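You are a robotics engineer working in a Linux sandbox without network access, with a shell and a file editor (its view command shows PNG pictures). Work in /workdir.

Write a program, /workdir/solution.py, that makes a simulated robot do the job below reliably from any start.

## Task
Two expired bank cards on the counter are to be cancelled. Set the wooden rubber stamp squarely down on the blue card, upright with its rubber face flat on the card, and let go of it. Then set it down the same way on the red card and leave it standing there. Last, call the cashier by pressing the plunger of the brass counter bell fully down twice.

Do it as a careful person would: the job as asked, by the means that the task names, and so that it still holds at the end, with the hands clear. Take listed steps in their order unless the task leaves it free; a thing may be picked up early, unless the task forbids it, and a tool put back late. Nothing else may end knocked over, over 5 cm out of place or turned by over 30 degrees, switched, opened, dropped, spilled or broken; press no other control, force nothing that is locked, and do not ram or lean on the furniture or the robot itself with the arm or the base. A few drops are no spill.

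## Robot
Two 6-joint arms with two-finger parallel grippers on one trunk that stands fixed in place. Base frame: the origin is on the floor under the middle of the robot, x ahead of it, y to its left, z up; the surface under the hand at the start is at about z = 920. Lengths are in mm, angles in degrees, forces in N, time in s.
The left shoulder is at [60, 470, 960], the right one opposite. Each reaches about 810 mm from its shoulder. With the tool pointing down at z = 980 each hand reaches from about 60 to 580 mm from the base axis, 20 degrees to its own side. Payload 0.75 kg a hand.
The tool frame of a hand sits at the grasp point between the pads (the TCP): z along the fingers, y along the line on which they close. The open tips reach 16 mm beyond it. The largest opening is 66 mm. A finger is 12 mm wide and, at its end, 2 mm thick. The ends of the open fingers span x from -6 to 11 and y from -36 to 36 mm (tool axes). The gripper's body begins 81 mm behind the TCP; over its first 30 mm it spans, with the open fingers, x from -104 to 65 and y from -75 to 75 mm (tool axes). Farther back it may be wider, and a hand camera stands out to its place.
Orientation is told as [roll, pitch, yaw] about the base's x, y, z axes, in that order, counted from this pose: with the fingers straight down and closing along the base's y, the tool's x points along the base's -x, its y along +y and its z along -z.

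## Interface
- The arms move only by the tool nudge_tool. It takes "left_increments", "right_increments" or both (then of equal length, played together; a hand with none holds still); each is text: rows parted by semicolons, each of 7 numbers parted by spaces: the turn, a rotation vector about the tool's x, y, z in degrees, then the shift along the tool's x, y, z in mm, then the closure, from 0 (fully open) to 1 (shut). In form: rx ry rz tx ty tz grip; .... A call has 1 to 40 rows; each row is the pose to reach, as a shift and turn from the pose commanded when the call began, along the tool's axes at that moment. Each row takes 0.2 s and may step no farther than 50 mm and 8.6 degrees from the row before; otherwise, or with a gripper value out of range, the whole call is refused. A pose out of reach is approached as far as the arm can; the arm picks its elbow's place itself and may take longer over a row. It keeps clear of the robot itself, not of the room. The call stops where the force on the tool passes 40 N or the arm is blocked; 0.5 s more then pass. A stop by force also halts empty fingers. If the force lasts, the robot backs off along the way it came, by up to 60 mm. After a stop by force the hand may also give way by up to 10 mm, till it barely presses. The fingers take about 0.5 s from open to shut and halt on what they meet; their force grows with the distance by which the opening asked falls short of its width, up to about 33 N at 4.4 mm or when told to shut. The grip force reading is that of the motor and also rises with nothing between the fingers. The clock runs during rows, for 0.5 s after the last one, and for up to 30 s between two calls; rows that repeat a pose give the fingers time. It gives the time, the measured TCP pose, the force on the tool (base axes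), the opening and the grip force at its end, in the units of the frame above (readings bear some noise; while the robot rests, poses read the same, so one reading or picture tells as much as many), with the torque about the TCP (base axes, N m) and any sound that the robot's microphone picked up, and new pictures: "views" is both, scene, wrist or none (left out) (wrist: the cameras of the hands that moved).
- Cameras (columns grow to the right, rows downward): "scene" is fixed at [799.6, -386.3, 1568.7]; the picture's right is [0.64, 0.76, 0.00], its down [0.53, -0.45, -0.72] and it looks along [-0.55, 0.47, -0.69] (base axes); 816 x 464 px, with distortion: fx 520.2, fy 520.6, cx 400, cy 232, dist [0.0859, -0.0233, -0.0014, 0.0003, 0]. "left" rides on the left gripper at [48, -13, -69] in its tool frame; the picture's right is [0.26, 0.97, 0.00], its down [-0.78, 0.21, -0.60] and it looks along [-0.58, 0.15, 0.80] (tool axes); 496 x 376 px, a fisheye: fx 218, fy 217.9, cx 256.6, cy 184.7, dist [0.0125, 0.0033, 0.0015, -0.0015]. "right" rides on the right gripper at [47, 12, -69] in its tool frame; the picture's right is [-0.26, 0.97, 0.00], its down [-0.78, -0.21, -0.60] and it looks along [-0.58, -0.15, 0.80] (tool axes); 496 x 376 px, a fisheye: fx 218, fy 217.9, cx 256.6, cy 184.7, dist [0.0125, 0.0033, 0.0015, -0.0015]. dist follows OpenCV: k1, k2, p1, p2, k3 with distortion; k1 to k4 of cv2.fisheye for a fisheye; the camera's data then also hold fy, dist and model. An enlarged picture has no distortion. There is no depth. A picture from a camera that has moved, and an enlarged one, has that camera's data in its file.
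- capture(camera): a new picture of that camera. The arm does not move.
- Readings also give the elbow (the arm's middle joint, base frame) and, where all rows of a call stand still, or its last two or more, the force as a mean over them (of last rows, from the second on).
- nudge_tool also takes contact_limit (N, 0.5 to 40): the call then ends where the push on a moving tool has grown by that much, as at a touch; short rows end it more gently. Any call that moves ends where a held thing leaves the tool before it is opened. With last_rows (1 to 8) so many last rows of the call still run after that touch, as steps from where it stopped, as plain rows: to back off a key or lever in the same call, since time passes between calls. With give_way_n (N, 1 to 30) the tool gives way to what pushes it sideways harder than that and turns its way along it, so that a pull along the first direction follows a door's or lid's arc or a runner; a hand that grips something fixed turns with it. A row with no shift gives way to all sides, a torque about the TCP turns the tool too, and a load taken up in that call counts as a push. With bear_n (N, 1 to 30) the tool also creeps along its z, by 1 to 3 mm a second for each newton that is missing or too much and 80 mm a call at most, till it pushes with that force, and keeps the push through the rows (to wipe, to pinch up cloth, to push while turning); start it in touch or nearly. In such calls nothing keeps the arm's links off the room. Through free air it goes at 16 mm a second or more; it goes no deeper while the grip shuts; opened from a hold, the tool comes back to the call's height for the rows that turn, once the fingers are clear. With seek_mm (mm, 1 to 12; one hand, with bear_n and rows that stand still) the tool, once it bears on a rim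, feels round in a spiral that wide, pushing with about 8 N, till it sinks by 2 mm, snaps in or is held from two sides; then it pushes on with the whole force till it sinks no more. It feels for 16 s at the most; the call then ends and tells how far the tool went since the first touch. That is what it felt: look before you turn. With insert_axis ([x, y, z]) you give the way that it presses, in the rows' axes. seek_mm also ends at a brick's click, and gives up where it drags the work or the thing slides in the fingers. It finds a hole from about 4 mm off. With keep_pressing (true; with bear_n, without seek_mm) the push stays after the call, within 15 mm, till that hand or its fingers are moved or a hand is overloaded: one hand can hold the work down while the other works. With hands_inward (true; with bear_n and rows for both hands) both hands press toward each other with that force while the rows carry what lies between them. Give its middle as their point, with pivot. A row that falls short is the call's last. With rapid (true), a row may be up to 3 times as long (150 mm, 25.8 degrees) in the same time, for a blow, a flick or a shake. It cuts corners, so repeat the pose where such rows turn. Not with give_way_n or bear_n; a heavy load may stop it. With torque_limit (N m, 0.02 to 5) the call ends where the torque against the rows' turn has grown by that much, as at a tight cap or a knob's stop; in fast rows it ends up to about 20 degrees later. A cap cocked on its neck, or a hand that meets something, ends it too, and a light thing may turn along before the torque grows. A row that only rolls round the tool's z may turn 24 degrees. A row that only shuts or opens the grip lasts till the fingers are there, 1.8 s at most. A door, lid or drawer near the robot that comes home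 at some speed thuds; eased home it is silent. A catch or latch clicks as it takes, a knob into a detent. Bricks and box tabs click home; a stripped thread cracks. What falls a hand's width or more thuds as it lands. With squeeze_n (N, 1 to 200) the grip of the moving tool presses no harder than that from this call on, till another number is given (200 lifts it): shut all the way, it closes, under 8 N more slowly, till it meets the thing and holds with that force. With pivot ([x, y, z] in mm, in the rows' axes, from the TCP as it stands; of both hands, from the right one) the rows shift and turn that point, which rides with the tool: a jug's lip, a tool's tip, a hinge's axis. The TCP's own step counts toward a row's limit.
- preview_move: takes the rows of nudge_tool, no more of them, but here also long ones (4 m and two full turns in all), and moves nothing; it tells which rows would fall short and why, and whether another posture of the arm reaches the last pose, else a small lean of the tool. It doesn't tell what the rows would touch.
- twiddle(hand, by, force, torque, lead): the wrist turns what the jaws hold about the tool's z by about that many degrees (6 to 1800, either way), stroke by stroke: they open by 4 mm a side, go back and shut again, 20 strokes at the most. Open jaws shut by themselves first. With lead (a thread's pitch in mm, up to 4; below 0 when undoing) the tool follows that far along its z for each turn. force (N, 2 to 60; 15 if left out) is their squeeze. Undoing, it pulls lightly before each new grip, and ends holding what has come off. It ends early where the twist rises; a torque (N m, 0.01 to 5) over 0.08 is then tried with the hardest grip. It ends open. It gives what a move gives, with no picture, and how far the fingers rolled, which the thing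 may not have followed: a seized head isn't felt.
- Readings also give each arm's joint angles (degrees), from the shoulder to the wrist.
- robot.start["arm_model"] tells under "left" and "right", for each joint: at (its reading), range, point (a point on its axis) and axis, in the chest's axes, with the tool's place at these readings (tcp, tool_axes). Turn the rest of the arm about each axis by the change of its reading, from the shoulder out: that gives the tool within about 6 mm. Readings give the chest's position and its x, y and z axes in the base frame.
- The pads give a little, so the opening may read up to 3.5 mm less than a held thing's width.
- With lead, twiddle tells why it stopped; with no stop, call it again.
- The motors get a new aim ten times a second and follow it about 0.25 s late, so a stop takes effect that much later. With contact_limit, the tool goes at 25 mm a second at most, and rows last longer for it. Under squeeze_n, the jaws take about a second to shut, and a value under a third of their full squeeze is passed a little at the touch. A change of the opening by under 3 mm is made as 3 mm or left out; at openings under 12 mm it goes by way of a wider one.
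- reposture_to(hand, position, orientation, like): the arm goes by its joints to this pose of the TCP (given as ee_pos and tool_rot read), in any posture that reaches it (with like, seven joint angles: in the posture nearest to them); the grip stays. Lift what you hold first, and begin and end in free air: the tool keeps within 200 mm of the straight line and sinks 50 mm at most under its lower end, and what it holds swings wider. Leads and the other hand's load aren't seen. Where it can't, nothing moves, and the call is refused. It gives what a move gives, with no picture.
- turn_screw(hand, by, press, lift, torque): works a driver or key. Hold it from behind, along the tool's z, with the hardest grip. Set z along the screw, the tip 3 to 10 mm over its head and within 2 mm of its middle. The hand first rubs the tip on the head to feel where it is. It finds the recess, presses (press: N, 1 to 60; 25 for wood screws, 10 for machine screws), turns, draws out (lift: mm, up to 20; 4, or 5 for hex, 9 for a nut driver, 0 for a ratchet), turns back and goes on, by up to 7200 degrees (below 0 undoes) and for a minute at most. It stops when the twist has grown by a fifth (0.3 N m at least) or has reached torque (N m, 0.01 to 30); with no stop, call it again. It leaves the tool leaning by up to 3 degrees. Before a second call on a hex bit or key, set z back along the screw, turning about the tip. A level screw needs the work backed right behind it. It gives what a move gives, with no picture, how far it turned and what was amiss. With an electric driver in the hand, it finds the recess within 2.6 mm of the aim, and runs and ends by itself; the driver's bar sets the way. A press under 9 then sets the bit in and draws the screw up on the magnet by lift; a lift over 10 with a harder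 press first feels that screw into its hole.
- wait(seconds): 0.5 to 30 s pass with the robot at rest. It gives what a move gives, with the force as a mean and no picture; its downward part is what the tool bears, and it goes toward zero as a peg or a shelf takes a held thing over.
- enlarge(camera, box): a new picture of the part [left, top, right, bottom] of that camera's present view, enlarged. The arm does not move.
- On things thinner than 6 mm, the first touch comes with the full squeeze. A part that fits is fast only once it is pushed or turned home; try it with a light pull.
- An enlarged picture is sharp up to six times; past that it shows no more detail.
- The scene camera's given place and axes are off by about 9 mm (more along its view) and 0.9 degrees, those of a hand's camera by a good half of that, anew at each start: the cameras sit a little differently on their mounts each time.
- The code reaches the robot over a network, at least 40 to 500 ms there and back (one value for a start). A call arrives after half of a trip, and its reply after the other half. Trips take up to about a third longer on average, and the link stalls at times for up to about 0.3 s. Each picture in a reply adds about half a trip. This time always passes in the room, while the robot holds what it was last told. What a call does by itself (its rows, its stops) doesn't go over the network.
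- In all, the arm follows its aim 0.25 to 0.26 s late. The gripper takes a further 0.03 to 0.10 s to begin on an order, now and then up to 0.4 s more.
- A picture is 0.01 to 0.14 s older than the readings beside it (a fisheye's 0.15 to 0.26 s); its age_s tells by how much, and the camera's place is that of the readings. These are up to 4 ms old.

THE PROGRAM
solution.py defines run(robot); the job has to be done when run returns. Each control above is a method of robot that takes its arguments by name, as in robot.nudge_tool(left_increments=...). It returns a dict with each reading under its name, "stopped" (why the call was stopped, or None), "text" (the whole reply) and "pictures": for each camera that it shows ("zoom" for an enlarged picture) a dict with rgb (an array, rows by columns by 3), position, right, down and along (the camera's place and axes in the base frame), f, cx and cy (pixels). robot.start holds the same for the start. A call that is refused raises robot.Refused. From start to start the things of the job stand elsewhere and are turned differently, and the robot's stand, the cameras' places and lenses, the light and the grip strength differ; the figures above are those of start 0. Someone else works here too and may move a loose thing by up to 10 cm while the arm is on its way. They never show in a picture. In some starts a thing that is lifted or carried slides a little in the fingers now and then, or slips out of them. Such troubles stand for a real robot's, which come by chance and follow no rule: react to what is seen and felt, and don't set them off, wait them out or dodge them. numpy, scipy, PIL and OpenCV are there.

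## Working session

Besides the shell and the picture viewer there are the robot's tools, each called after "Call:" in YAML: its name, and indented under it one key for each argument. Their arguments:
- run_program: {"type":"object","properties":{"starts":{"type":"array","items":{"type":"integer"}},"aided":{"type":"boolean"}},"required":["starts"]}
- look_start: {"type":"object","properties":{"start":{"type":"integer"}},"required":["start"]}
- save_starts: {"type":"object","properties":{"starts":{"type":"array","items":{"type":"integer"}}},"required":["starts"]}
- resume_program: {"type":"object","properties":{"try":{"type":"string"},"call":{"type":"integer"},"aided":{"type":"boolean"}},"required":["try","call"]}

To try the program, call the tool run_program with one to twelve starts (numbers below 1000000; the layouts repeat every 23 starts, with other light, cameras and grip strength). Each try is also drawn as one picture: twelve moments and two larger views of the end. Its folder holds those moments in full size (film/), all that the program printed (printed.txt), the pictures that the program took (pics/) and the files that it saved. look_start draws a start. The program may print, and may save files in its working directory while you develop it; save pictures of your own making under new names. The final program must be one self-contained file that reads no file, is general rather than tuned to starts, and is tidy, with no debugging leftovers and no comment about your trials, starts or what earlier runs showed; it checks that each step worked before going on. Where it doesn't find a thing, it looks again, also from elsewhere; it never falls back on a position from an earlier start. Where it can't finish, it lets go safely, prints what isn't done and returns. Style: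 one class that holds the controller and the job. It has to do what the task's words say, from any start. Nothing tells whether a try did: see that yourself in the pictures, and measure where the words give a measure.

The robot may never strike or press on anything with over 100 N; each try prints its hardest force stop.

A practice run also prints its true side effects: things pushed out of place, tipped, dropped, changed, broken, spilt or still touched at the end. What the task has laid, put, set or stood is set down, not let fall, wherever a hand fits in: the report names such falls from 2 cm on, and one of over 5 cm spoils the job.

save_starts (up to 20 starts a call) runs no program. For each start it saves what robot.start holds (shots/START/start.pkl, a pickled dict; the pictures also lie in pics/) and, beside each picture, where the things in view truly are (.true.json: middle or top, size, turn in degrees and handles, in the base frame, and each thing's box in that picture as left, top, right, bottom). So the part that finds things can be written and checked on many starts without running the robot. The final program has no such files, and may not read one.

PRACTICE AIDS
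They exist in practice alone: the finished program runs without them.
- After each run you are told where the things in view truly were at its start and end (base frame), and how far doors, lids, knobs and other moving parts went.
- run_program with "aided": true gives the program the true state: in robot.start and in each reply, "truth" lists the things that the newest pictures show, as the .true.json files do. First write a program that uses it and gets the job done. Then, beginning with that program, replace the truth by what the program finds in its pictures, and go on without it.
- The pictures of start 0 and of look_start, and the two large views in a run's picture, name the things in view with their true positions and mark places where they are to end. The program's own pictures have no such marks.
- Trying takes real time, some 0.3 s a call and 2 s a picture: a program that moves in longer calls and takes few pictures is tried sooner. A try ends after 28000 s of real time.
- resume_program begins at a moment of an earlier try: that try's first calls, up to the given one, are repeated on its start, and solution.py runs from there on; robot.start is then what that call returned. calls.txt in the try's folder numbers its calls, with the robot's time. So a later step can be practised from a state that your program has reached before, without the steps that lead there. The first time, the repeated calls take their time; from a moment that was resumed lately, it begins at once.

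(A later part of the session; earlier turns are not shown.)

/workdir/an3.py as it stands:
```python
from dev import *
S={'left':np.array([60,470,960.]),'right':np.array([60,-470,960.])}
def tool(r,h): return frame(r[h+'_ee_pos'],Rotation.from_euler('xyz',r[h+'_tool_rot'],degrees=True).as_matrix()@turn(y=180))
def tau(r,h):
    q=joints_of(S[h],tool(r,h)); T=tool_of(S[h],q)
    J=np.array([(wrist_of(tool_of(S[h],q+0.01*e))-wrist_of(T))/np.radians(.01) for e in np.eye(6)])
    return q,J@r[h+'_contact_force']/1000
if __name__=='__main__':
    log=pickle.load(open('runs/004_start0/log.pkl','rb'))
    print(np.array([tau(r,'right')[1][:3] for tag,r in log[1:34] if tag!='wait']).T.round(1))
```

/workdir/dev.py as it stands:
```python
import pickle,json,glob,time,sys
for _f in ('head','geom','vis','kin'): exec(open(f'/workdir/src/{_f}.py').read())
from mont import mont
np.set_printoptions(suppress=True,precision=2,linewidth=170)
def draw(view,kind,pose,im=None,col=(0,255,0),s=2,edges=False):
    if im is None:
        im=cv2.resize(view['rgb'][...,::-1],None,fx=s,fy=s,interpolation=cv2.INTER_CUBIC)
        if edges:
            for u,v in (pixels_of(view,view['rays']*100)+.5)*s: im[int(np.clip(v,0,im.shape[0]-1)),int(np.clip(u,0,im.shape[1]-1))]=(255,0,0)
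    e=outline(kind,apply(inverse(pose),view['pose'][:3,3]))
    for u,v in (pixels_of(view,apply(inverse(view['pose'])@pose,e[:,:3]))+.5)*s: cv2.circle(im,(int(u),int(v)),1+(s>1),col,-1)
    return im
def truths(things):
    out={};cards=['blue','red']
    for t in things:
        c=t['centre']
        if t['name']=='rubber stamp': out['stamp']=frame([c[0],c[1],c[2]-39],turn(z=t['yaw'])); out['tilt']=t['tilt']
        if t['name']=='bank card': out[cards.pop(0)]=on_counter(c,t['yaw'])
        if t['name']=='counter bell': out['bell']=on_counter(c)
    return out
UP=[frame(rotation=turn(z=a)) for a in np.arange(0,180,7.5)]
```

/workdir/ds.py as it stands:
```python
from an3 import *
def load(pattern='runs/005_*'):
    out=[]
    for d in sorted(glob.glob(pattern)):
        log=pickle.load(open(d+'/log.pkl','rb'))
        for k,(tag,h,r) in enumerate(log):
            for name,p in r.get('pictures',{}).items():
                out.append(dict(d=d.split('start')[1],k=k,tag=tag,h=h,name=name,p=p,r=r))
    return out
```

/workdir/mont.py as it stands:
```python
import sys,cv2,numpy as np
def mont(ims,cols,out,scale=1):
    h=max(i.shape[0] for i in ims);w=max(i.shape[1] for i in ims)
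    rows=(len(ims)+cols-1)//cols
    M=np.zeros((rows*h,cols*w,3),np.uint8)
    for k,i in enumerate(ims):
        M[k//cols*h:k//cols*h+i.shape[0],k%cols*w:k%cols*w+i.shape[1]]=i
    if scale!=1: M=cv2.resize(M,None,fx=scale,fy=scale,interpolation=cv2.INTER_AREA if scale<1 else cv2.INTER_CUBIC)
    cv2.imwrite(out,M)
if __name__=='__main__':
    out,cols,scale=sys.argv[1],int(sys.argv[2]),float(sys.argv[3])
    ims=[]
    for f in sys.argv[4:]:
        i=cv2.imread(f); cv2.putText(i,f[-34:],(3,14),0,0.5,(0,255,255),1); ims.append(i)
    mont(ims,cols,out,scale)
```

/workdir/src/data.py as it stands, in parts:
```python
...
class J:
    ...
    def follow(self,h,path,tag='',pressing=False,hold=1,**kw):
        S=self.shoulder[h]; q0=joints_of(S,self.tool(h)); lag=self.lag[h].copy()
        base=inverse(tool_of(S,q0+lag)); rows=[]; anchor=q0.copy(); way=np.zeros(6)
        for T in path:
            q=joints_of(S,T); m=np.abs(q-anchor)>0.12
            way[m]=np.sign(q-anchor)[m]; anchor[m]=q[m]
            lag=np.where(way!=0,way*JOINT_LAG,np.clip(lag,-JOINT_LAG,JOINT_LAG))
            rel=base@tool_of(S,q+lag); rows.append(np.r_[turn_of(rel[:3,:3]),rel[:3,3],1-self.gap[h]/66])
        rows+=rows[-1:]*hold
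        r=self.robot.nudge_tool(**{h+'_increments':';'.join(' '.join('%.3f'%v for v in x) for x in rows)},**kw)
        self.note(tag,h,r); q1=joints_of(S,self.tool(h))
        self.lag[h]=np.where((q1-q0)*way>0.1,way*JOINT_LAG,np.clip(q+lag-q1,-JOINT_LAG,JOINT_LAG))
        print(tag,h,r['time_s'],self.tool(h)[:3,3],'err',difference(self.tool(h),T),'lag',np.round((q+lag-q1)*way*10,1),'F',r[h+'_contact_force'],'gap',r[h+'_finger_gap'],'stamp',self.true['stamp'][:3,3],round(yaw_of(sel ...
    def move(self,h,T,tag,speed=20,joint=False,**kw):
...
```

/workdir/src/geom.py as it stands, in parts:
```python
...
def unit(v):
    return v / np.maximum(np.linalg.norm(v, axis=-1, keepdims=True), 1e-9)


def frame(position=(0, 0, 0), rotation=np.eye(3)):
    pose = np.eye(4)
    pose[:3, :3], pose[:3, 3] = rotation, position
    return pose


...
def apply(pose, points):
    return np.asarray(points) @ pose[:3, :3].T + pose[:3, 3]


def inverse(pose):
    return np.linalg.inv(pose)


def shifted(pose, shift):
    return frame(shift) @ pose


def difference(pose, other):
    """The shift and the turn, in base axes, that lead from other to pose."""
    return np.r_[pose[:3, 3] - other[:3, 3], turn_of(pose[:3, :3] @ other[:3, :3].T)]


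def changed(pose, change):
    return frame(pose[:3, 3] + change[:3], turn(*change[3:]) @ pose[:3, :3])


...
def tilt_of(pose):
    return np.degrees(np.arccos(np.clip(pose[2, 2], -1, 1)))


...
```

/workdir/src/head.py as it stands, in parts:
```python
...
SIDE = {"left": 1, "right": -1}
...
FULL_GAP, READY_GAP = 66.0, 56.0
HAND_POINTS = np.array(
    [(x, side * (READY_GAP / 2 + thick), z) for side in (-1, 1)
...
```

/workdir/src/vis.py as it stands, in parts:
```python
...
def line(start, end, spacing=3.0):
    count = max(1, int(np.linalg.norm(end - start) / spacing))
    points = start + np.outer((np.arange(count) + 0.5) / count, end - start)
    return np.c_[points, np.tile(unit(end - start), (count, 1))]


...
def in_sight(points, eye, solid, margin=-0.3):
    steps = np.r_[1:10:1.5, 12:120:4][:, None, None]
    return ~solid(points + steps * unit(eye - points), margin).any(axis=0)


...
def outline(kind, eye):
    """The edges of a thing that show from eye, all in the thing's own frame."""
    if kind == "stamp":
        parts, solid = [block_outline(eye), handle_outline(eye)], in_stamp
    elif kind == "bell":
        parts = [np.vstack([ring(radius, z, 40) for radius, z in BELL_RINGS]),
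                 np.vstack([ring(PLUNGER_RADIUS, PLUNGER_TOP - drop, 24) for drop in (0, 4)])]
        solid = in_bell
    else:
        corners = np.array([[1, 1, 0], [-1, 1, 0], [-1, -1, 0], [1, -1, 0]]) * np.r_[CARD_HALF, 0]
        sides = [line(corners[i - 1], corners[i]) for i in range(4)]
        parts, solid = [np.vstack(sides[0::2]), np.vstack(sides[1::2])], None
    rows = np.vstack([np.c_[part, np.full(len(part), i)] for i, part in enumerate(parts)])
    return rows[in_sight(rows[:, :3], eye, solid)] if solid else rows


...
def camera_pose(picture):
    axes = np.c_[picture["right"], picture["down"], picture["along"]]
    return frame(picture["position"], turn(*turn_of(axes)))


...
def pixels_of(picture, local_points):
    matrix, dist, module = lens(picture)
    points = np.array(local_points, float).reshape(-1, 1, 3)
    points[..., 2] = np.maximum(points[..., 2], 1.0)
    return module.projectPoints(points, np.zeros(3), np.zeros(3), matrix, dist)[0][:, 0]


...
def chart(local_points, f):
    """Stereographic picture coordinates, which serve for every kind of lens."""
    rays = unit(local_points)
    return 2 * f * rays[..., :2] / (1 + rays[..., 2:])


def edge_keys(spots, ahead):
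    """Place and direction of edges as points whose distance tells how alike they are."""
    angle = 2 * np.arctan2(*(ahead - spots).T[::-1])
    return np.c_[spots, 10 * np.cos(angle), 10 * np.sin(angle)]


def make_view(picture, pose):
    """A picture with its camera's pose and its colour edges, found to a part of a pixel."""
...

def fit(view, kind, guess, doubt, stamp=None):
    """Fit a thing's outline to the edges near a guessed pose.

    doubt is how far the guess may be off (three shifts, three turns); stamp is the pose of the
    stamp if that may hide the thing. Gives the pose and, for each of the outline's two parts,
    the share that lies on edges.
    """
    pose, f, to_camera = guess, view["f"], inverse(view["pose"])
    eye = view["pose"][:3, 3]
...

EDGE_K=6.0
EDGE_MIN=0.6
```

View /workdir/v/a.png

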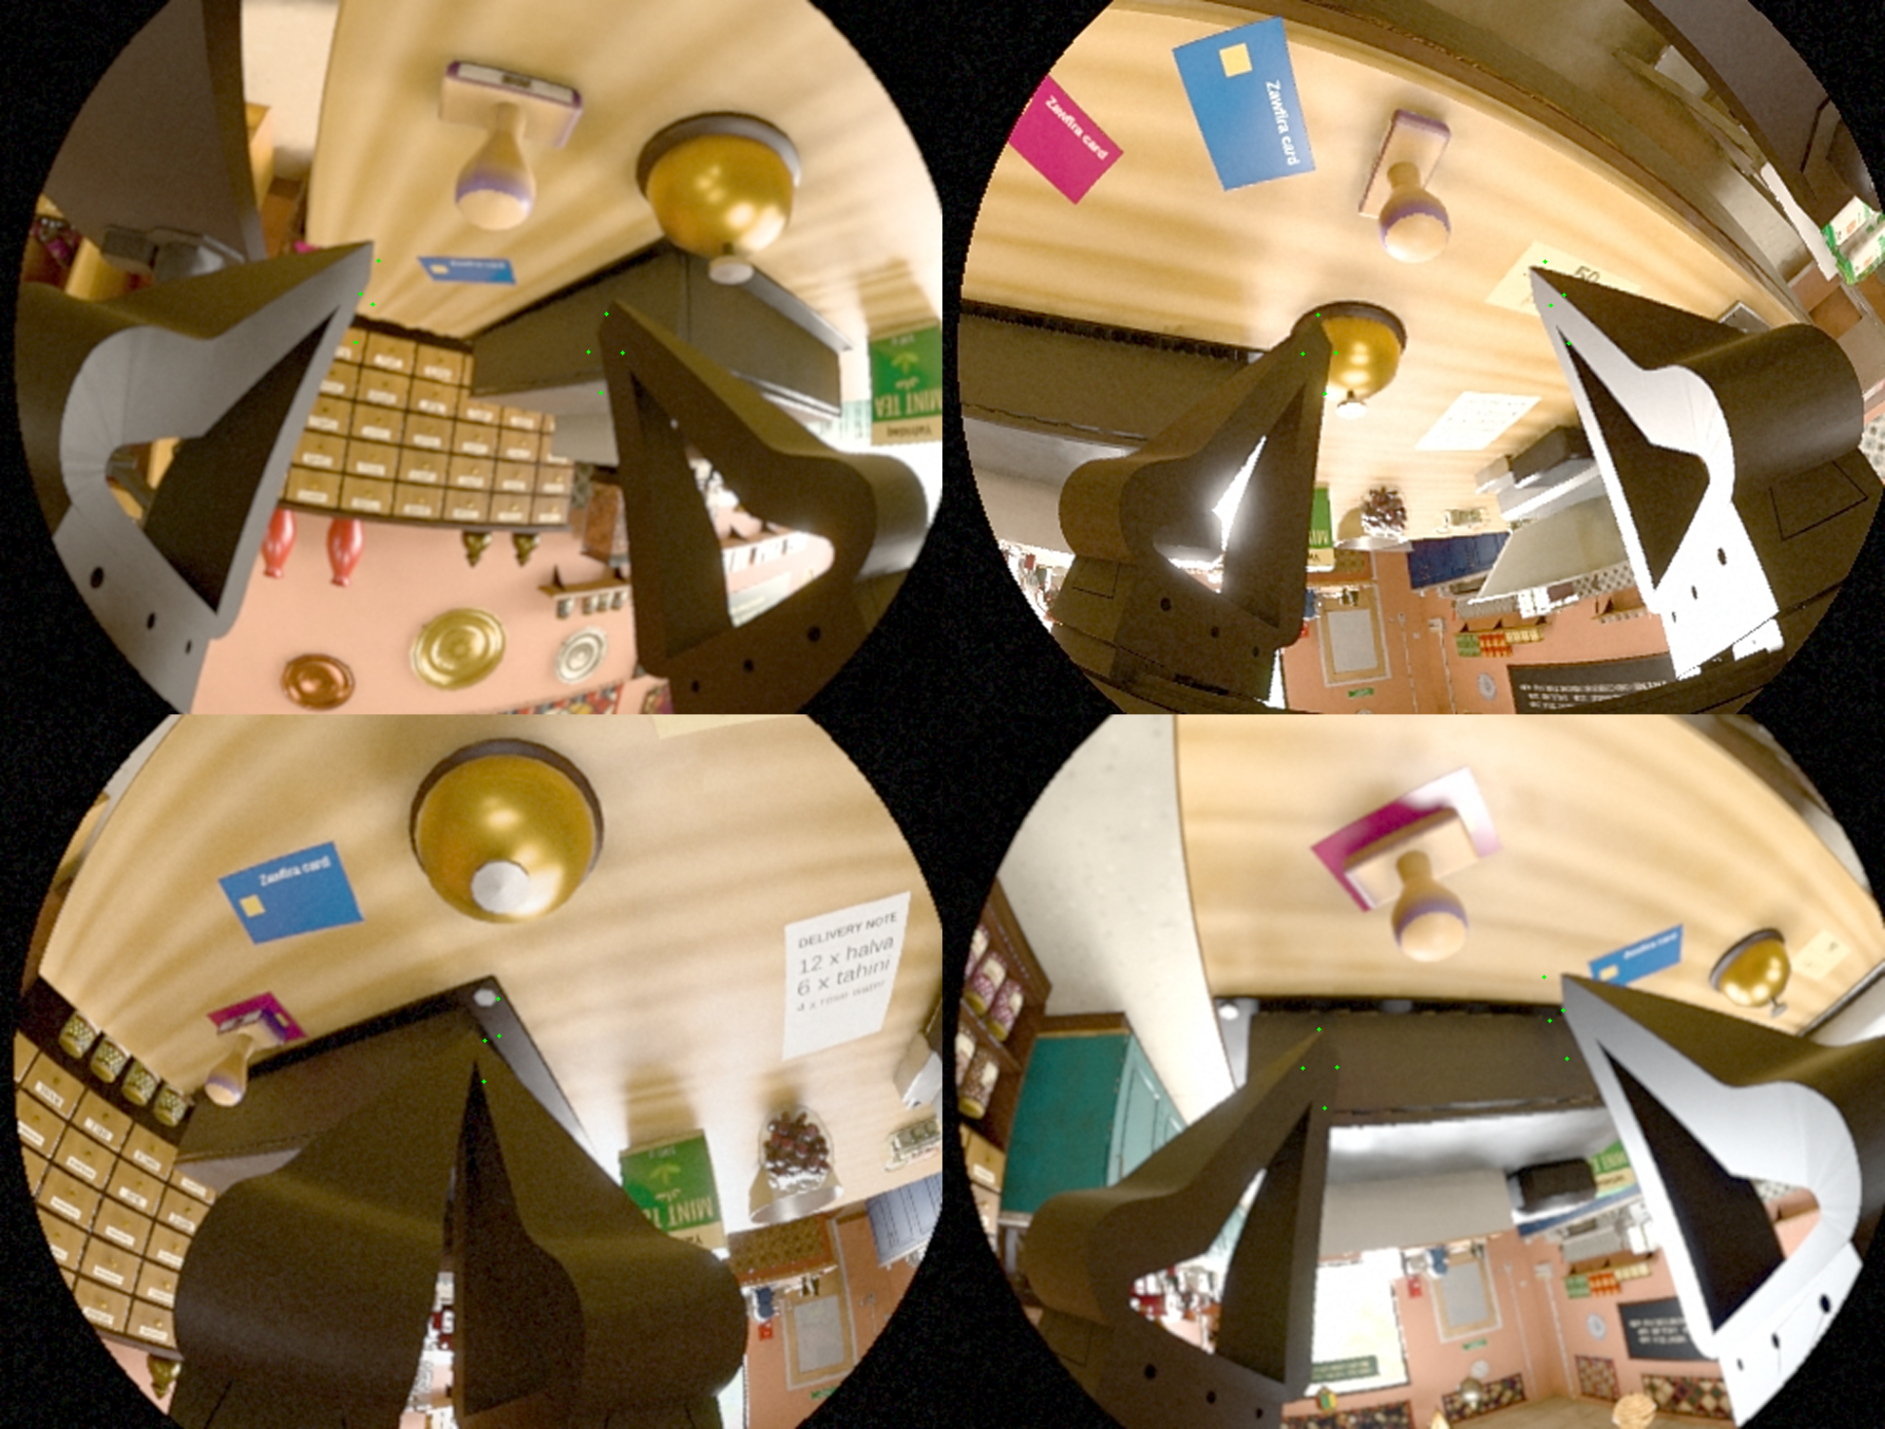

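```bash
cd /workdir && cat > an5.py <<'E'
from ds import *
ims=[]
Z,Xg=np.meshgrid(np.arange(-70,30,.2),np.arange(45,-25,-.2))
acc={}
for i in range(40):
    r=pickle.load(open(f'shots/{i}/start.pkl','rb'))
    for h in SIDE:
        p=r['pictures'][h]; M=inverse(camera_pose(p))@tool(r,h)
        for s in(-1,1):
            uv=pixels_of(p,apply(M,np.c_[Xg.ravel(),np.full(Xg.size,s*33.),Z.ravel()])).reshape(*Xg.shape,2).astype(np.float32)
            im=cv2.remap((255*(p['rgb'][...,::-1]/255.)**.6).astype(np.uint8),uv,None,cv2.INTER_CUBIC)
            acc.setdefault(s*SIDE[h],[]).append(im)
for s in(-1,1):
    for im in [np.median(acc[s],0).astype(np.uint8)]+acc[s][2:7]:
        im=im.copy()
        for z in range(-60,30,10):
            for x in range(-20,45,10): cv2.circle(im,(int((z+70)*5),int((45-x)*5)),3 if z==x==0 else 1,(0,255,0),-1)
        ims.append(im)
mont(ims,3,'v/a.png',1)
E
python3 an5.py
```

```text
(no output)
```

View /workdir/v/a.png

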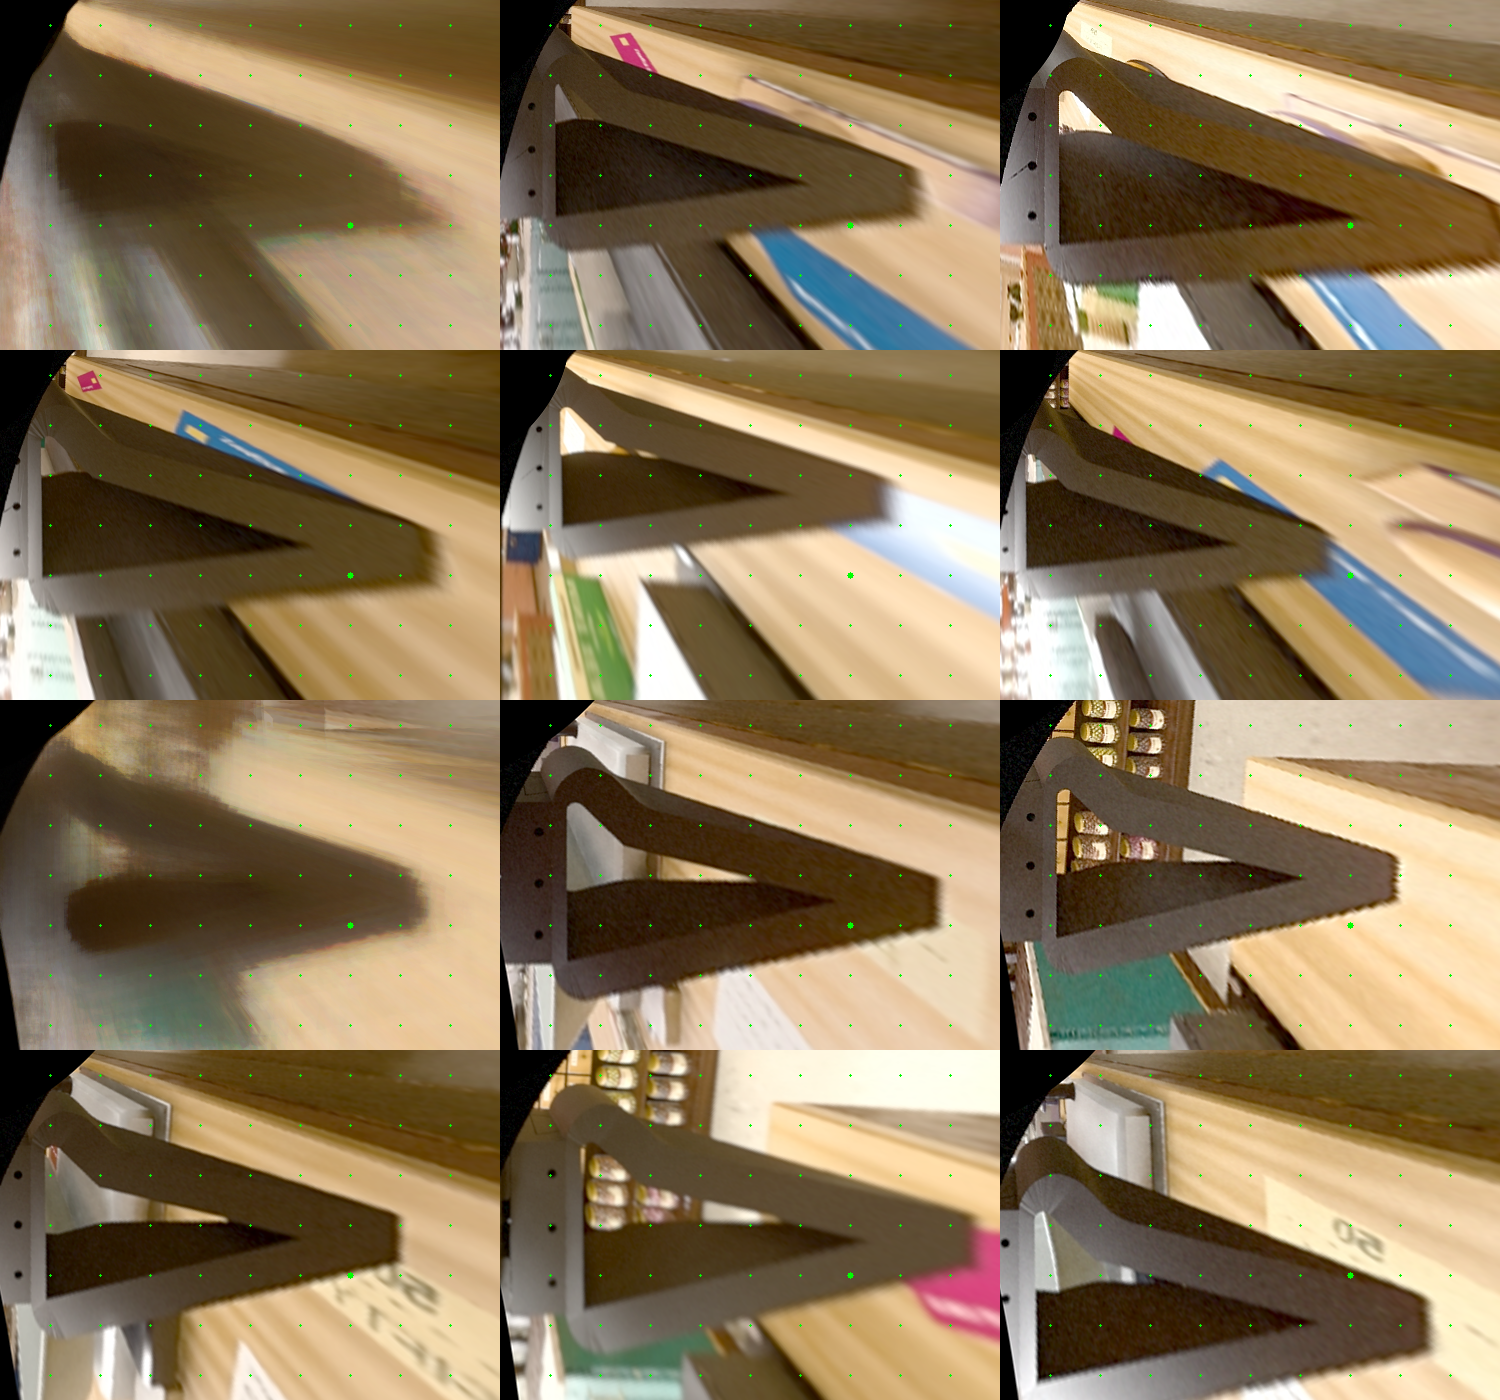

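```bash
cd /workdir && python3 - <<'E'
s=open('src/head.py').read()
s=s.replace('''HAND_POINTS = np''','''FINGER_CORNERS = np.array([(9.5, 33, 15), (0, 33, 15), (-14, 33, -52), (4.5, 33, -5), (-6, 33, -57),
                           (16, 33, -41), (22, 33, -57), (9.5, 35, 15), (24, 42, -42)], float)
FINGER_EDGES = ((0, 1), (1, 2), (3, 4), (3, 5), (4, 6), (7, 8))
HAND_POINTS = np''',1)
open('src/head.py','w').write(s)
s=open('src/vis.py').read()
s=s.replace('''    else:
        corners = np.array([[1, 1, 0]''','''    elif kind == "fingers":
        finger = np.vstack([line(*FINGER_CORNERS[list(ends)]) for ends in FINGER_EDGES])
        parts, solid = [finger, finger * [1, -1, 1, 1, -1, 1]], None
    else:
        corners = np.array([[1, 1, 0]''')
a=s.index("def fit(");b=s.index("EDGE_K=6")
s=s[:a]+'''def seen_outline(view, kind, pose, stamp=None):
    """The edges of a thing that a view should show; stamp is the stamp's pose if that may hide some."""
    eye = view["pose"][:3, 3]
    edges = outline(kind, apply(inverse(pose), eye))
    if stamp is None:
        return edges
    return edges[in_sight(apply(inverse(stamp) @ pose, edges[:, :3]), apply(inverse(stamp), eye), in_stamp, 1.5)]


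def outline_keys(view, edges, pose):
    local = inverse(view["pose"]) @ pose
    return edge_keys(*(chart(apply(local, edges[:, :3] + step * edges[:, 3:6]), view["f"]) for step in (0, 0.1)))


def fit(view, kind, pose, guess, doubt, stamp=None):
    """Draw a thing's outline from a pose onto the nearest edges, mindful of the guess.

    Gives the new pose and, for each of the outline's two parts, the share that lies on edges.
    """
    f, to_camera, prior = view["f"], inverse(view["pose"]), 1 / np.square(doubt)
    pixels_per_mm = f / np.linalg.norm((to_camera @ guess)[:3, 3])
    for width in (2.5, 1.5, 0.8, 0.4, 0.2):
        width = max(width * pixels_per_mm, 0.8)
        edges = seen_outline(view, kind, pose, stamp)
        if len(edges) < 10:
            return guess, np.zeros(2)
        for _ in range(3):
            points, keys = apply(pose, edges[:, :3]), outline_keys(view, edges, pose)
            apart = view["tree"].data[view["tree"].query(keys)[1]] - keys
            angle = np.arctan2(keys[:, 3], keys[:, 2]) / 2
            normal = np.c_[-np.sin(angle), np.cos(angle)]
            miss = (apart[:, :2] * normal).sum(1)
            alike = (np.hypot(*apart[:, 2:].T) < 7) & (np.hypot(*apart[:, :2].T) < np.abs(miss) + 1 + width)
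            weight = alike / (1 + (miss / width) ** 2) ** 2 / max(width, 1.5) ** 2
            slope = np.stack([((chart(apply(to_camera, points + 0.1 * axis), f) - keys[:, :2]) * normal).sum(1)
                              for axis in np.eye(3)], axis=1) / 0.1
            slope = np.c_[slope, np.radians(np.cross(points - pose[:3, 3], slope))]
            pose = changed(pose, np.linalg.solve(slope.T * weight @ slope + np.diag(prior),
                                                 slope.T * weight @ miss - prior * difference(pose, guess)))
    hit = alike & (np.abs(miss) < max(1.0, 0.5 * pixels_per_mm))
    return pose, np.array([hit[edges[:, 6] == part].sum() / max((edges[:, 6] == part).sum(), 8)
                           for part in (0, 1)])


def locate(view, kind, guess, doubt, stamp=None):
    """The best fit near a guess that may be off by doubt (three shifts, three turns)."""
    edges = seen_outline(view, kind, guess, stamp)
    edges = edges[::len(edges) // 50 + 1]
    changes = np.random.default_rng(0).normal(size=(1200, 6)) * doubt
    turns = Rotation.from_rotvec(changes[:, 3:], degrees=True).as_matrix()
    poses = [frame(guess[:3, 3] + shift, m @ guess[:3, :3]) for shift, m in zip(changes[:, :3], turns)]
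    limit = 5 + 3 * view["f"] / np.linalg.norm(guess[:3, 3] - view["pose"][:3, 3])
    apart = view["tree"].query([outline_keys(view, edges, pose) for pose in poses], distance_upper_bound=limit)[0]
    likely = [guess] + [poses[i] for i in np.minimum(apart, limit).sum(1).argsort()[:6]]
    return max((fit(view, kind, pose, guess, doubt, stamp) for pose in likely),
               key=lambda found: found[1].sum() - 0.004 * np.square(difference(found[0], guess) / doubt).sum())

'''+s[b:]
open('src/vis.py','w').write(s)
E
cat > calf.py <<'E'
from ds import *
import dev
X=[]
for i in range(30):
    r=pickle.load(open(f'shots/{i}/start.pkl','rb'))
    for h in SIDE: X.append(dict(p=r['pictures'][h],r=r,h=h,d=i))
X+=[x for x in load() if x['name']==x['h'] and (x['tag'].startswith('held') or x['tag']=='stamp')]
C0=dev.FINGER_CORNERS.copy()
def setp(p,gap=66):
    C=C0.copy(); C[:,0]=p[:9]; C[:7,1]=p[9]; C[7,1]=p[10]; C[8,1]=p[11]; C[[0,1,7],2]=p[12]; C[3,2]=p[13]; C[[4,6],2]=p[14]; C[7,0]=C[0,0]; C[:7,1]+=p[15]*(16-C[:7,2])/70
    C[:,1]-=(66-gap)/2; dev.FINGER_CORNERS=C
p=np.r_[C0[:,0],33,35,42,15,-5,-57,0.]
doubt=np.array([3.5,3.5,3.5,.5,.5,.5]); I=np.eye(4)
def relocate():
    for x in X:
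        setp(p,x['gap']); x['P'],x['q']=locate(x['v'],'fingers',I,doubt)
for x in X:
    x['v']=make_view(x['p'],inverse(tool(x['r'],x['h']))@camera_pose(x['p'])); x['gap']=x['r'][x['h']+'_finger_gap']
def resid(x,P,pp):
    v=x['v'];setp(pp,x['gap']); e=outline('fingers',None); M=inverse(v['pose'])@P
    return chart(apply(M,e[:,:3]),v['f']),chart(apply(M,e[:,:3]+.1*e[:,3:6]),v['f'])
for it in range(14):
    if it in(0,6,13): t=time.time(); relocate(); print((time.time()-t)/len(X))
    H=np.eye(len(p))*3.0; b=np.zeros(len(p)); w0=max(3*0.8**it,0.7)
    for x in X:
        v,P=x['v'],x['P']; s,a=resid(x,P,p); keys=edge_keys(s,a); ap=v['tree'].data[v['tree'].query(keys)[1]]-keys
        n=unit(a-s)[:,::-1]*[-1,1]; m=(ap[:,:2]*n).sum(1); w=((np.hypot(*ap[:,2:].T)<7)&(np.hypot(*ap[:,:2].T)<np.abs(m)+2))/(1+(m/w0)**2)**2
        try:
            Jp=np.array([((resid(x,changed(P,1e-3*e),p)[0]-s)*n).sum(1)/1e-3 for e in np.eye(6)]).T
            Js=np.array([((resid(x,P,p+1e-3*e)[0]-s)*n).sum(1)/1e-3 for e in np.eye(len(p))]).T
        except ValueError: continue
        A=Jp.T*w@Jp+np.diag(1/np.square(doubt)); B=Jp.T*w@Js
        H+=Js.T*w@Js-B.T@np.linalg.solve(A,B); b+=Js.T*w@m-B.T@np.linalg.solve(A,Jp.T*w@m-difference(P,I)/doubt**2)
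    p=p+1.3*np.linalg.solve(H,b)
    for x in X: setp(p,x['gap']); x['P'],x['q']=fit(x['v'],'fingers',x['P'],I,doubt)
    print(it,p,np.mean([x['q'] for x in X],0))
setp(p); print(dev.FINGER_CORNERS.round(1).tolist())
E=np.array([difference(x['P'],I) for x in X[:60]]); print(E.mean(0),E.std(0),np.abs(E).max(0),np.sort([x['q'].min() for x in X[:60]])[:12])
for x in X:
    if str(x['d']) in('1','10'): print(x['d'],x['h'],x['gap'],difference(x['P'],I),x['q'])
Y=sorted(X[:60],key=lambda x:x['q'].sum())
mont([draw(x['v'],'fingers',x['P'],s=1) for x in Y[:4]+Y[20::20]],3,'v/a.png',1.2)
E
time python3 calf.py
```

```text
0.17517264127731325
0 [ 10.68   1.44 -15.51   6.    -7.96  15.03  21.99   9.5   25.38  32.18  34.84  45.08  13.65  -5.03 -56.86   2.72] [0.63 0.65]
1 [ 12.01   2.79 -17.51   6.64  -9.7   14.46  21.99   9.5   24.8   31.5   33.64  50.8   12.5   -4.7  -56.75   5.1 ] [0.75 0.74]
2 [ 12.45   3.24 -19.18   6.8  -11.18  14.15  22.     9.5   24.17  31.25  33.46  54.52  11.97  -4.59 -56.68   6.5 ] [0.8  0.75]
3 [ 12.16   2.86 -20.32   6.42 -12.18  13.82  22.02   9.5   23.64  31.64  34.09  56.83  12.59  -4.04 -56.78   6.91] [0.82 0.76]
4 [ 11.61   2.27 -21.38   5.85 -13.03  13.39  22.04   9.5   23.29  32.08  34.63  57.91  13.55  -3.26 -56.56   6.98] [0.82 0.78]
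5 [ 11.03   1.68 -22.32   5.28 -13.79  12.96  22.06   9.5   22.89  32.48  35.19  58.87  14.51  -2.5  -56.27   6.97] [0.83 0.79]
0.17439096689224243
6 [ 10.61   1.24 -23.02   4.83 -14.35  12.59  22.08   9.5   22.54  32.7   35.41  59.41  15.12  -1.97 -56.02   6.98] [0.82 0.78]
7 [ 10.26   0.89 -23.52   4.48 -14.74  12.3   22.1    9.5   22.23  32.79  35.58  59.76  15.47  -1.66 -55.79   6.98] [0.82 0.78]
8 [ 10.01   0.63 -23.86   4.23 -15.03  12.08  22.12   9.5   22.01  32.85  35.66  59.95  15.7   -1.45 -55.63   6.99] [0.82 0.78]
9 [  9.84   0.45 -24.1    4.05 -15.22  11.93  22.13   9.5   21.83  32.88  35.68  60.09  15.82  -1.33 -55.54   6.99] [0.82 0.78]
10 [  9.72   0.32 -24.25   3.93 -15.36  11.81  22.15   9.5   21.72  32.9   35.69  60.17  15.9   -1.25 -55.49   6.99] [0.83 0.78]
11 [  9.64   0.24 -24.35   3.85 -15.45  11.73  22.16   9.5   21.64  32.92  35.7   60.2   15.95  -1.21 -55.46   6.99] [0.82 0.78]
12 [  9.58   0.18 -24.42   3.79 -15.51  11.68  22.18   9.5   21.59  32.92  35.71  60.22  15.98  -1.18 -55.45   6.99] [0.82 0.78]
0.18287650346755982
13 [  9.52   0.11 -24.53   3.72 -15.59  11.62  22.19   9.5   21.54  32.92  35.61  60.19  16.05  -1.11 -55.35   6.99] [0.83 0.79]
[[9.5, 32.9, 16.0], [0.1, 32.9, 16.0], [-24.5, 39.7, -52.0], [3.7, 34.6, -1.1], [-15.6, 40.0, -55.4], [11.6, 38.6, -41.0], [22.2, 40.0, -55.4], [9.5, 35.6, 16.0], [21.5, 60.2, -42.0]]
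[ 0.16 -0.15 -0.57  0.02  0.18  0.1 ] [5.01 3.39 4.49 0.23 0.23 0.32] [11.58 11.52 11.21  0.53  0.83  1.28] [0.23 0.26 0.62 0.72 0.75 0.75 0.76 0.77 0.77 0.78 0.78 0.78]
1 left 65.9 [ 0.17 -0.52  0.3   0.25  0.03 -0.06] [0.89 0.9 ]
1 right 65.9 [ 1.39 -3.16 -0.91  0.28 -0.16  0.32] [0.87 0.88]
10 left 65.9 [ 6.27 -1.78 -5.64  0.06  0.24 -0.26] [0.89 0.79]
10 right 65.9 [-7.79 -3.15  6.24 -0.05  0.38 -0.13] [0.85 0.85]
1 left 56.0 [-0.04 -0.51  0.45  0.28  0.06 -0.04] [0.6 0.8]
1 left 29.1 [ 0.07 -0.39  0.25  0.28  0.03 -0.02] [0.63 0.83]
1 right 56.0 [ 1.75 -3.01 -0.66  0.28 -0.15  0.29] [0.91 0.77]
1 right 29.6 [ 1.63 -3.05 -0.66  0.4  -0.23  0.53] [0.8  0.79]
10 right 55.9 [-7.81 -3.23  6.   -0.01  0.29 -0.02] [0.95 0.65]
10 right 30.0 [-7.93 -3.3   6.02 -0.12  0.17  0.09] [0.78 0.66]
10 right 55.9 [-8.19 -2.99  6.13 -0.04  0.25 -0.09] [0.93 0.6 ]
10 right 29.2 [-7.94 -3.26  6.25 -0.01  0.2   0.14] [0.76 0.65]
real	1m19.238s
user	1m19.212s
sys	0m0.453s
```

View /workdir/v/a.png

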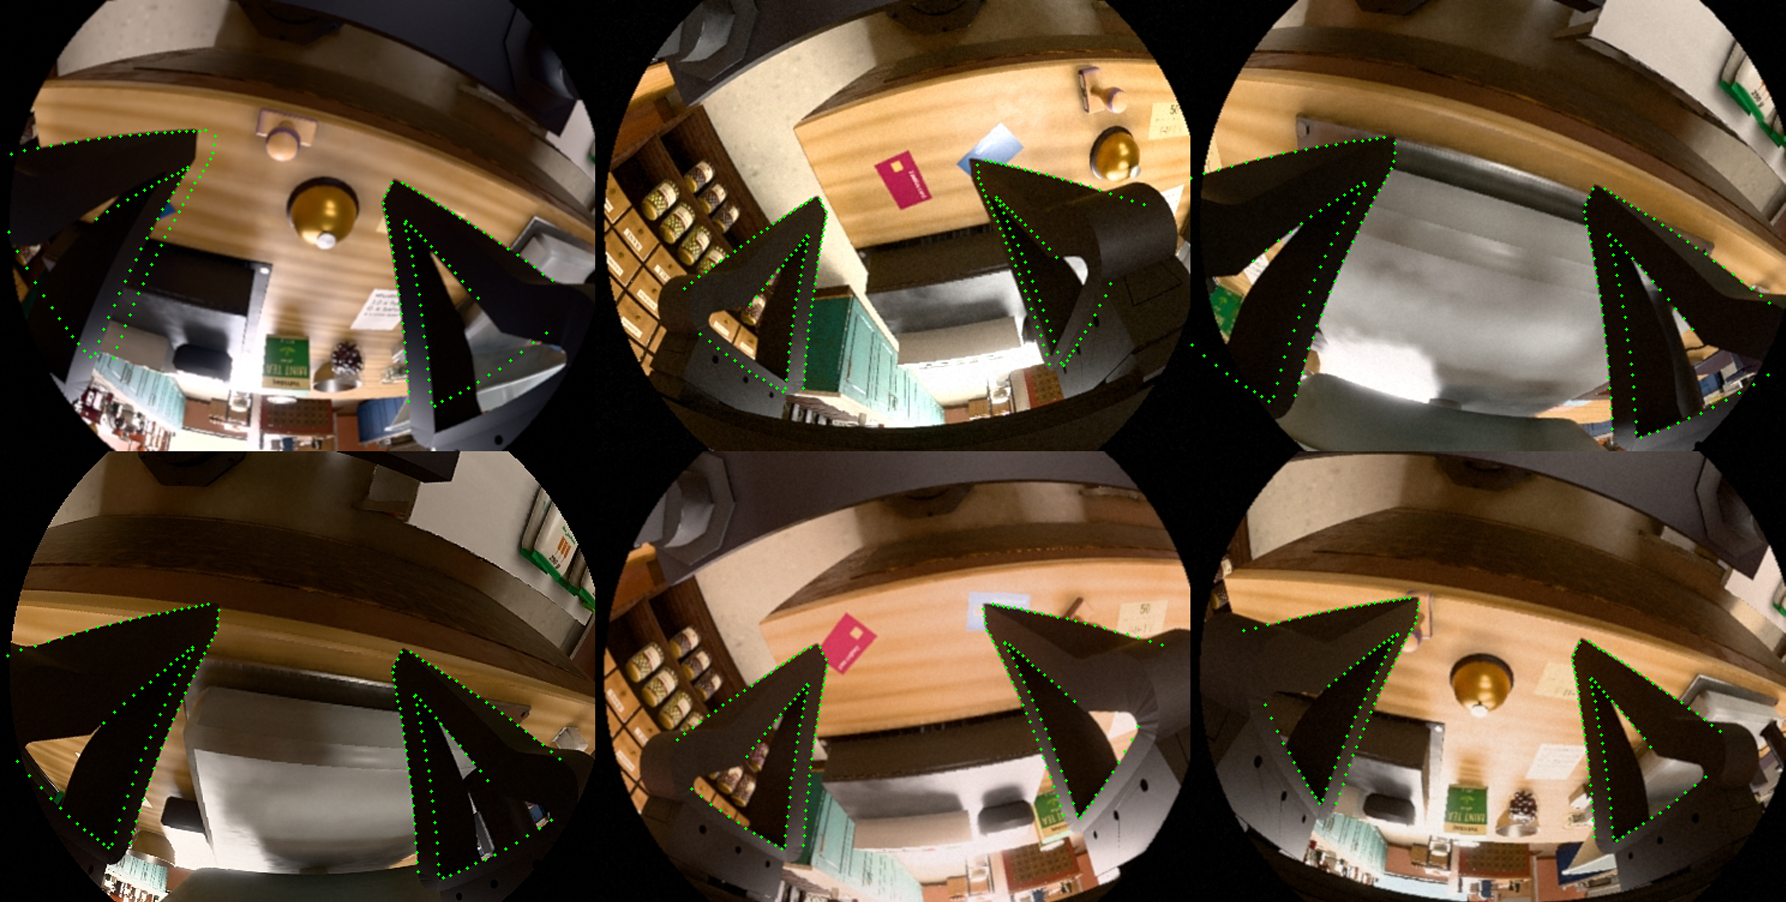

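```bash
cd /workdir && python3 - <<'E'
s=open('src/head.py').read()
a=s.index("FINGER_CORNERS");b=s.index("FINGER_EDGES")
s=s[:a]+'''FINGER_CORNERS = np.array([(9.5, 32.9, 16), (0.1, 32.9, 16), (-24.5, 39.7, -52), (3.7, 34.6, -1.1),
                           (-15.6, 40, -55.4), (11.6, 38.6, -41), (16, 40, -55.4), (9.5, 35.6, 16),
                           (19.5, 56.1, -32.3)])
'''+s[b:]
open('src/head.py','w').write(s)
E
cat > t3.py <<'E'
from ds import *
D=load()
out=[]
for x in D:
    if x['name']!='zoom' or x['h']=='scene' or x['tag']=='bell': continue
    T=x['r']['true']; c=min(('blue','red'),key=lambda c:np.linalg.norm(T[c][:2,3]-T['stamp'][:2,3]))
    v=make_view(x['p'],camera_pose(x['p'])); P,q=locate(v,'stamp',T['stamp'],np.array([8,8,7,3,3,4.]))
    if q.min()<.5: print('BAD',x['d'],x['k'],x['tag'],q,difference(P,T['stamp']),T['tilt']); continue
    if np.linalg.norm(T[c][:2,3]-T['stamp'][:2,3])>30: continue
    g=shifted(T[c],P[:3,3]-T['stamp'][:3,3]); C,qc=locate(v,'card',g,np.array([6,6,6,3,3,4.]),P)
    rel=inverse(C)@P; tr=inverse(T[c])@T['stamp']
    out.append(np.r_[x['tag'].startswith('held'),difference(rel,tr),tilt_of(rel)-T['tilt'],q,qc])
    if np.abs(out[-1][[1,2,3,7]]).max()>2 or qc.min()<.6: print(x['d'],x['k'],x['tag'],out[-1][1:],tr[2,3])
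out=np.array(out)
for k in(0,1): o=out[out[:,0]==k]; print(len(o),np.median(o,0)[1:],o.std(0)[1:],o.min(0)[-4:])
E
time python3 t3.py
```

```text
1 25 held blue [ 1.12  0.5  -2.17  0.49 -0.78 -0.36  0.92  0.83  0.68  0.83  0.94] 19.0
1 29 held blue [ 1.14  0.89 -2.06  0.72 -0.56 -0.86  0.91  0.85  0.65  0.96  0.97] 1.0
1 37 stamp [-0.79  1.68 -2.36  0.68 -0.09 -0.59  0.69  0.82  0.83  1.    1.  ] 1.0
1 39 stamp [-0.74  1.51 -2.04  1.04  0.14 -0.44  1.05  0.84  0.81  1.    1.  ] 1.0
1 45 held [ -3.34 -17.67  -1.57  -0.55  -3.64  -0.51   2.68   0.96   0.72   0.65   0.34] 35.0
1 48 held red [-3.27  2.91 -0.31  1.83  8.11 -1.69 -0.68  0.94  0.65  1.    0.9 ] 17.0
1 50 held red [-4.15  2.74 -1.19  4.93  5.85  0.17 -1.35  0.92  0.72  1.    1.  ] 5.0
1 53 held red [ 0.41 -1.3  -2.54 -0.75  0.01  0.26  0.75  0.8   0.75  1.    1.  ] 1.0
1 57 on red [ 0.22  0.07 -2.3   0.15 -0.42  0.78  0.45  0.76  0.6   1.    1.  ] 1.0
10 23 held blue [ 2.21  1.92 -1.75 -0.05 -1.24  0.42 -0.76  0.74  0.85  1.    1.  ] 32.0
10 25 held blue [ 2.8   1.08 -1.64 -0.15 -1.88 -0.   -0.11  0.8   0.84  1.    0.97] 24.0
10 39 stamp [ 0.95  0.22 -1.84 -2.65 -0.95 -0.88  2.82  0.9   0.71  0.95  0.98] 1.0
10 41 stamp [ 1.08  0.23 -2.31 -2.35 -0.73 -0.93  2.46  0.9   0.77  0.95  0.98] 1.0
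10 44 stamp [ 0.96  0.19 -2.04 -1.3  -0.6  -0.87  1.43  0.87  0.81  0.95  1.  ] 1.0
10 47 held [ 0.11  0.45 -1.42 -3.05 -0.34 -0.51  2.07  0.98  0.78  1.    1.  ] 34.0
10 50 held red [ 3.05  0.97 -1.68 -2.5  -2.7  -0.8   0.68  0.85  0.79  0.95  0.98] 42.0
10 52 held red [ 3.08 -0.18 -2.35 -2.27 -3.25 -0.41  0.96  0.85  0.79  1.    1.  ] 25.0
10 61 on red [ 1.08 -0.85 -1.56 -2.1   0.95 -0.46  2.31  0.79  0.83  0.95  0.98] 1.0
12 23 held blue [ 2.51  0.91 -2.32  0.02 -4.02  0.06 -1.98  0.94  0.6   0.73  0.94] 29.0
12 25 held blue [ 2.    0.52 -1.65  0.68 -3.42  0.03 -1.52  0.98  0.5   0.86  0.97] 11.0
12 35 stamp [-0.06 -1.12 -2.54 -1.03  0.48  0.02  1.14  0.96  0.82  0.97  1.  ] 1.0
12 43 held [ 1.4  -0.28 -2.42  0.38  2.16 -0.55  1.2   0.94  0.71  1.    1.  ] 33.0
12 48 held red [-0.34  2.05 -1.5   2.49 -1.55  0.04  0.93  0.94  0.82  1.    1.  ] 26.0
12 56 on red [ 0.52  1.2  -2.6   1.03 -1.32  0.33  1.68  0.94  0.8   0.94  1.  ] 1.0
15 23 held blue [ 2.25 -6.18 -2.33 -6.15  0.2  -0.5   0.15  1.    0.75  1.    1.  ] 40.0
15 25 held blue [ 1.32 -6.61 -2.18 -6.39  1.54 -0.04 -0.43  0.96  0.71  1.    1.  ] 30.0
15 31 held blue [ 0.42 -5.61 -1.73 -6.11  1.11 -0.68  0.21  0.78  0.72  1.    1.  ] 2.0
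15 35 on blue [ 0.25 -1.06 -2.34  0.36  1.25 -0.89  1.3   0.83  0.69  1.    1.  ] 1.0
15 39 stamp [-0.14 -1.09 -3.3   0.4   1.77 -0.67  1.81  0.82  0.75  0.94  0.94] 1.0
15 41 stamp [-0.13 -0.96 -2.61 -0.19  0.89 -0.73  0.91  0.85  0.68  0.97  1.  ] 1.0
15 44 stamp [-0.03 -1.15 -2.67 -0.63  1.47 -0.86  1.6   0.96  0.76  0.97  0.94] 1.0
15 47 held [ 1.87 -1.55 -3.9   1.94  1.36 -1.25  1.37  0.94  0.71  1.    1.  ] 35.0
15 50 held red [ 1.96  3.02 -1.72  1.85  1.83 -0.34 -1.4   0.88  0.79  1.    1.  ] 34.0
15 52 held red [ 1.47  1.94 -2.27  0.93  1.78 -0.87 -0.99  0.9   0.82  1.    1.  ] 22.0
15 61 on red [ 0.01 -1.11 -3.04 -0.94  1.2  -0.07  1.52  0.93  0.75  1.    0.97] 1.0
19 31 held blue [ 1.48  0.08 -2.03  0.42 -0.21 -0.09  0.47  0.93  0.76  1.    1.  ] 1.0
19 50 held red [-3.83  0.37 -1.71  1.51  1.91 -0.44 -0.57  0.89  0.85  1.    1.  ] 46.0
19 52 held red [-2.79  1.37 -0.73  2.83  2.06 -0.15 -0.5   0.91  0.86  1.    0.97] 19.0
2 23 held blue [-4.21 -0.74 -1.67 -1.26  4.02 -0.27  0.22  0.91  0.62  0.88  0.95] 57.0
2 25 held blue [-3.38  0.1  -1.97 -0.53  4.12  0.27  0.15  0.96  0.68  0.96  0.97] 27.0
2 31 held blue [-3.19  0.15 -1.27 -0.67  3.85 -0.38  0.91  0.91  0.56  1.    0.98] 2.0
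2 35 on blue [-1.75 -0.84 -2.16 -0.56  0.51 -0.13  0.75  0.91  0.83  1.    0.98] 1.0
2 39 stamp [ 0.45 -1.47 -3.08 -1.63 -0.48  0.13  1.69  0.8   0.72  0.97  0.98] 1.0
2 41 stamp [ 0.31 -1.32 -2.6  -1.42 -0.6   0.29  1.54  0.84  0.68  1.    0.98] 1.0
2 44 stamp [ 0.06 -1.22 -2.37 -1.27 -0.62  0.28  1.41  0.87  0.85  1.    1.  ] 1.0
2 50 held red [-4.59  2.6  -1.52  1.7   3.38  0.17 -1.22  0.77  0.61  1.    1.  ] 39.0
2 52 held red [-3.52  2.92 -1.58  2.88  2.85 -0.62 -0.94  0.72  0.64  1.    1.  ] 27.0
2 58 held red [-2.53  3.04 -1.76  3.02  2.91 -0.2  -0.81  0.77  0.62  1.    1.  ] 3.0
21 32 on blue [-0.43 -0.34 -2.22 -0.5   0.05 -0.61  0.5   0.91  0.65  0.97  1.  ] 1.0
21 44 held [-1.34  0.31 -2.12 -1.09 -1.06  0.63  0.53  0.94  0.74  1.    1.  ] 32.0
21 47 held red [ 2.71 -1.28 -2.57  0.56 -3.45 -0.61 -0.51  0.96  0.72  1.    1.  ] 43.0
21 49 held red [ 2.45 -0.56 -2.12  0.17 -2.59 -0.52 -0.41  0.96  0.62  1.    1.  ] 27.0
BAD 3 23 held blue [0.74 0.31] [-6.98  8.15 -9.61  5.1  -3.86  0.59] 10
3 25 held blue [  7.37  -0.43  -2.3   -2.14 -10.36  -0.17   0.58   0.82   0.76   0.67   0.84] 22.0
BAD 3 31 held blue [0.38 0.56] [-11.03   4.67  -4.26   5.87  -3.67  -1.04] 8
3 35 on blue [ 1.05 -1.05 -2.21 -1.22 -1.31  0.36  1.79  0.79  0.75  0.96  0.98] 1.0
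3 62 on red [-0.22  0.51 -1.23  1.77  1.53  0.2   2.34  0.79  0.84  1.    0.96] 1.0
6 23 held blue [ 2.36 -0.53 -1.68 -0.57 -2.01 -1.24  1.09  0.82  0.71  1.    1.  ] 53.0
6 41 stamp [ 1.43  0.16 -2.06  0.52 -0.54 -0.37  0.74  0.88  0.81  0.95  1.  ] 1.0
6 47 held [ 4.79  1.77 -1.97  2.72 -5.45 -0.03  0.09  0.79  0.76  1.    1.  ] 31.0
6 50 held red [-6.32 -4.17 -1.33 -2.29  6.6   1.35 -1.02  0.87  0.69  1.    1.  ] 36.0
6 52 held red [-5.9  -3.79 -0.97 -2.78  6.89  1.39 -0.57  0.83  0.74  1.    1.  ] 25.0
9 23 held blue [ 1.54 12.24 -1.42 -3.03 -0.53 -1.04  2.08  0.88  0.51  0.92  0.36] 48.0
9 37 stamp [-0.18 -0.03 -2.12 -1.82 -0.03 -0.19  1.82  0.88  0.85  1.    0.98] 1.0
9 39 stamp [ 0.92 -0.07 -2.01 -1.68 -0.89 -0.03  1.9   0.93  0.84  1.    1.  ] 1.0
9 45 held [-0.02  1.41 -1.2  -3.17 -1.27 -0.22  3.42  0.93  0.8   1.    1.  ] 43.0
9 48 held red [-3.07 -0.92 -2.19  2.14  4.48 -0.61  0.97  0.87  0.78  1.    1.  ] 35.0
9 50 held red [-3.77  0.21 -1.9   2.9   5.24 -0.71  0.99  0.87  0.81  1.    0.98] 24.0
9 56 held red [-2.52  0.59 -1.98  2.85  3.59  0.08  0.58  0.82  0.77  1.    1.  ] 3.0
50 [ 0.23 -0.11 -1.94 -0.45 -0.   -0.24  1.21  0.87  0.77  1.    1.  ] [0.75 0.77 0.48 1.03 0.8  0.5  0.6  0.08 0.06 0.04 0.03] [0.52 0.6  0.78 0.86]
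68 [ 0.3   0.45 -1.65  0.3  -0.18 -0.27  0.55  0.89  0.73  1.    1.  ] [2.52 3.25 0.53 2.28 3.   0.58 1.06 0.07 0.08 0.09 0.12] [0.62 0.5  0.65 0.34]
real	0m58.683s
user	0m58.794s
sys	0m0.706s
```

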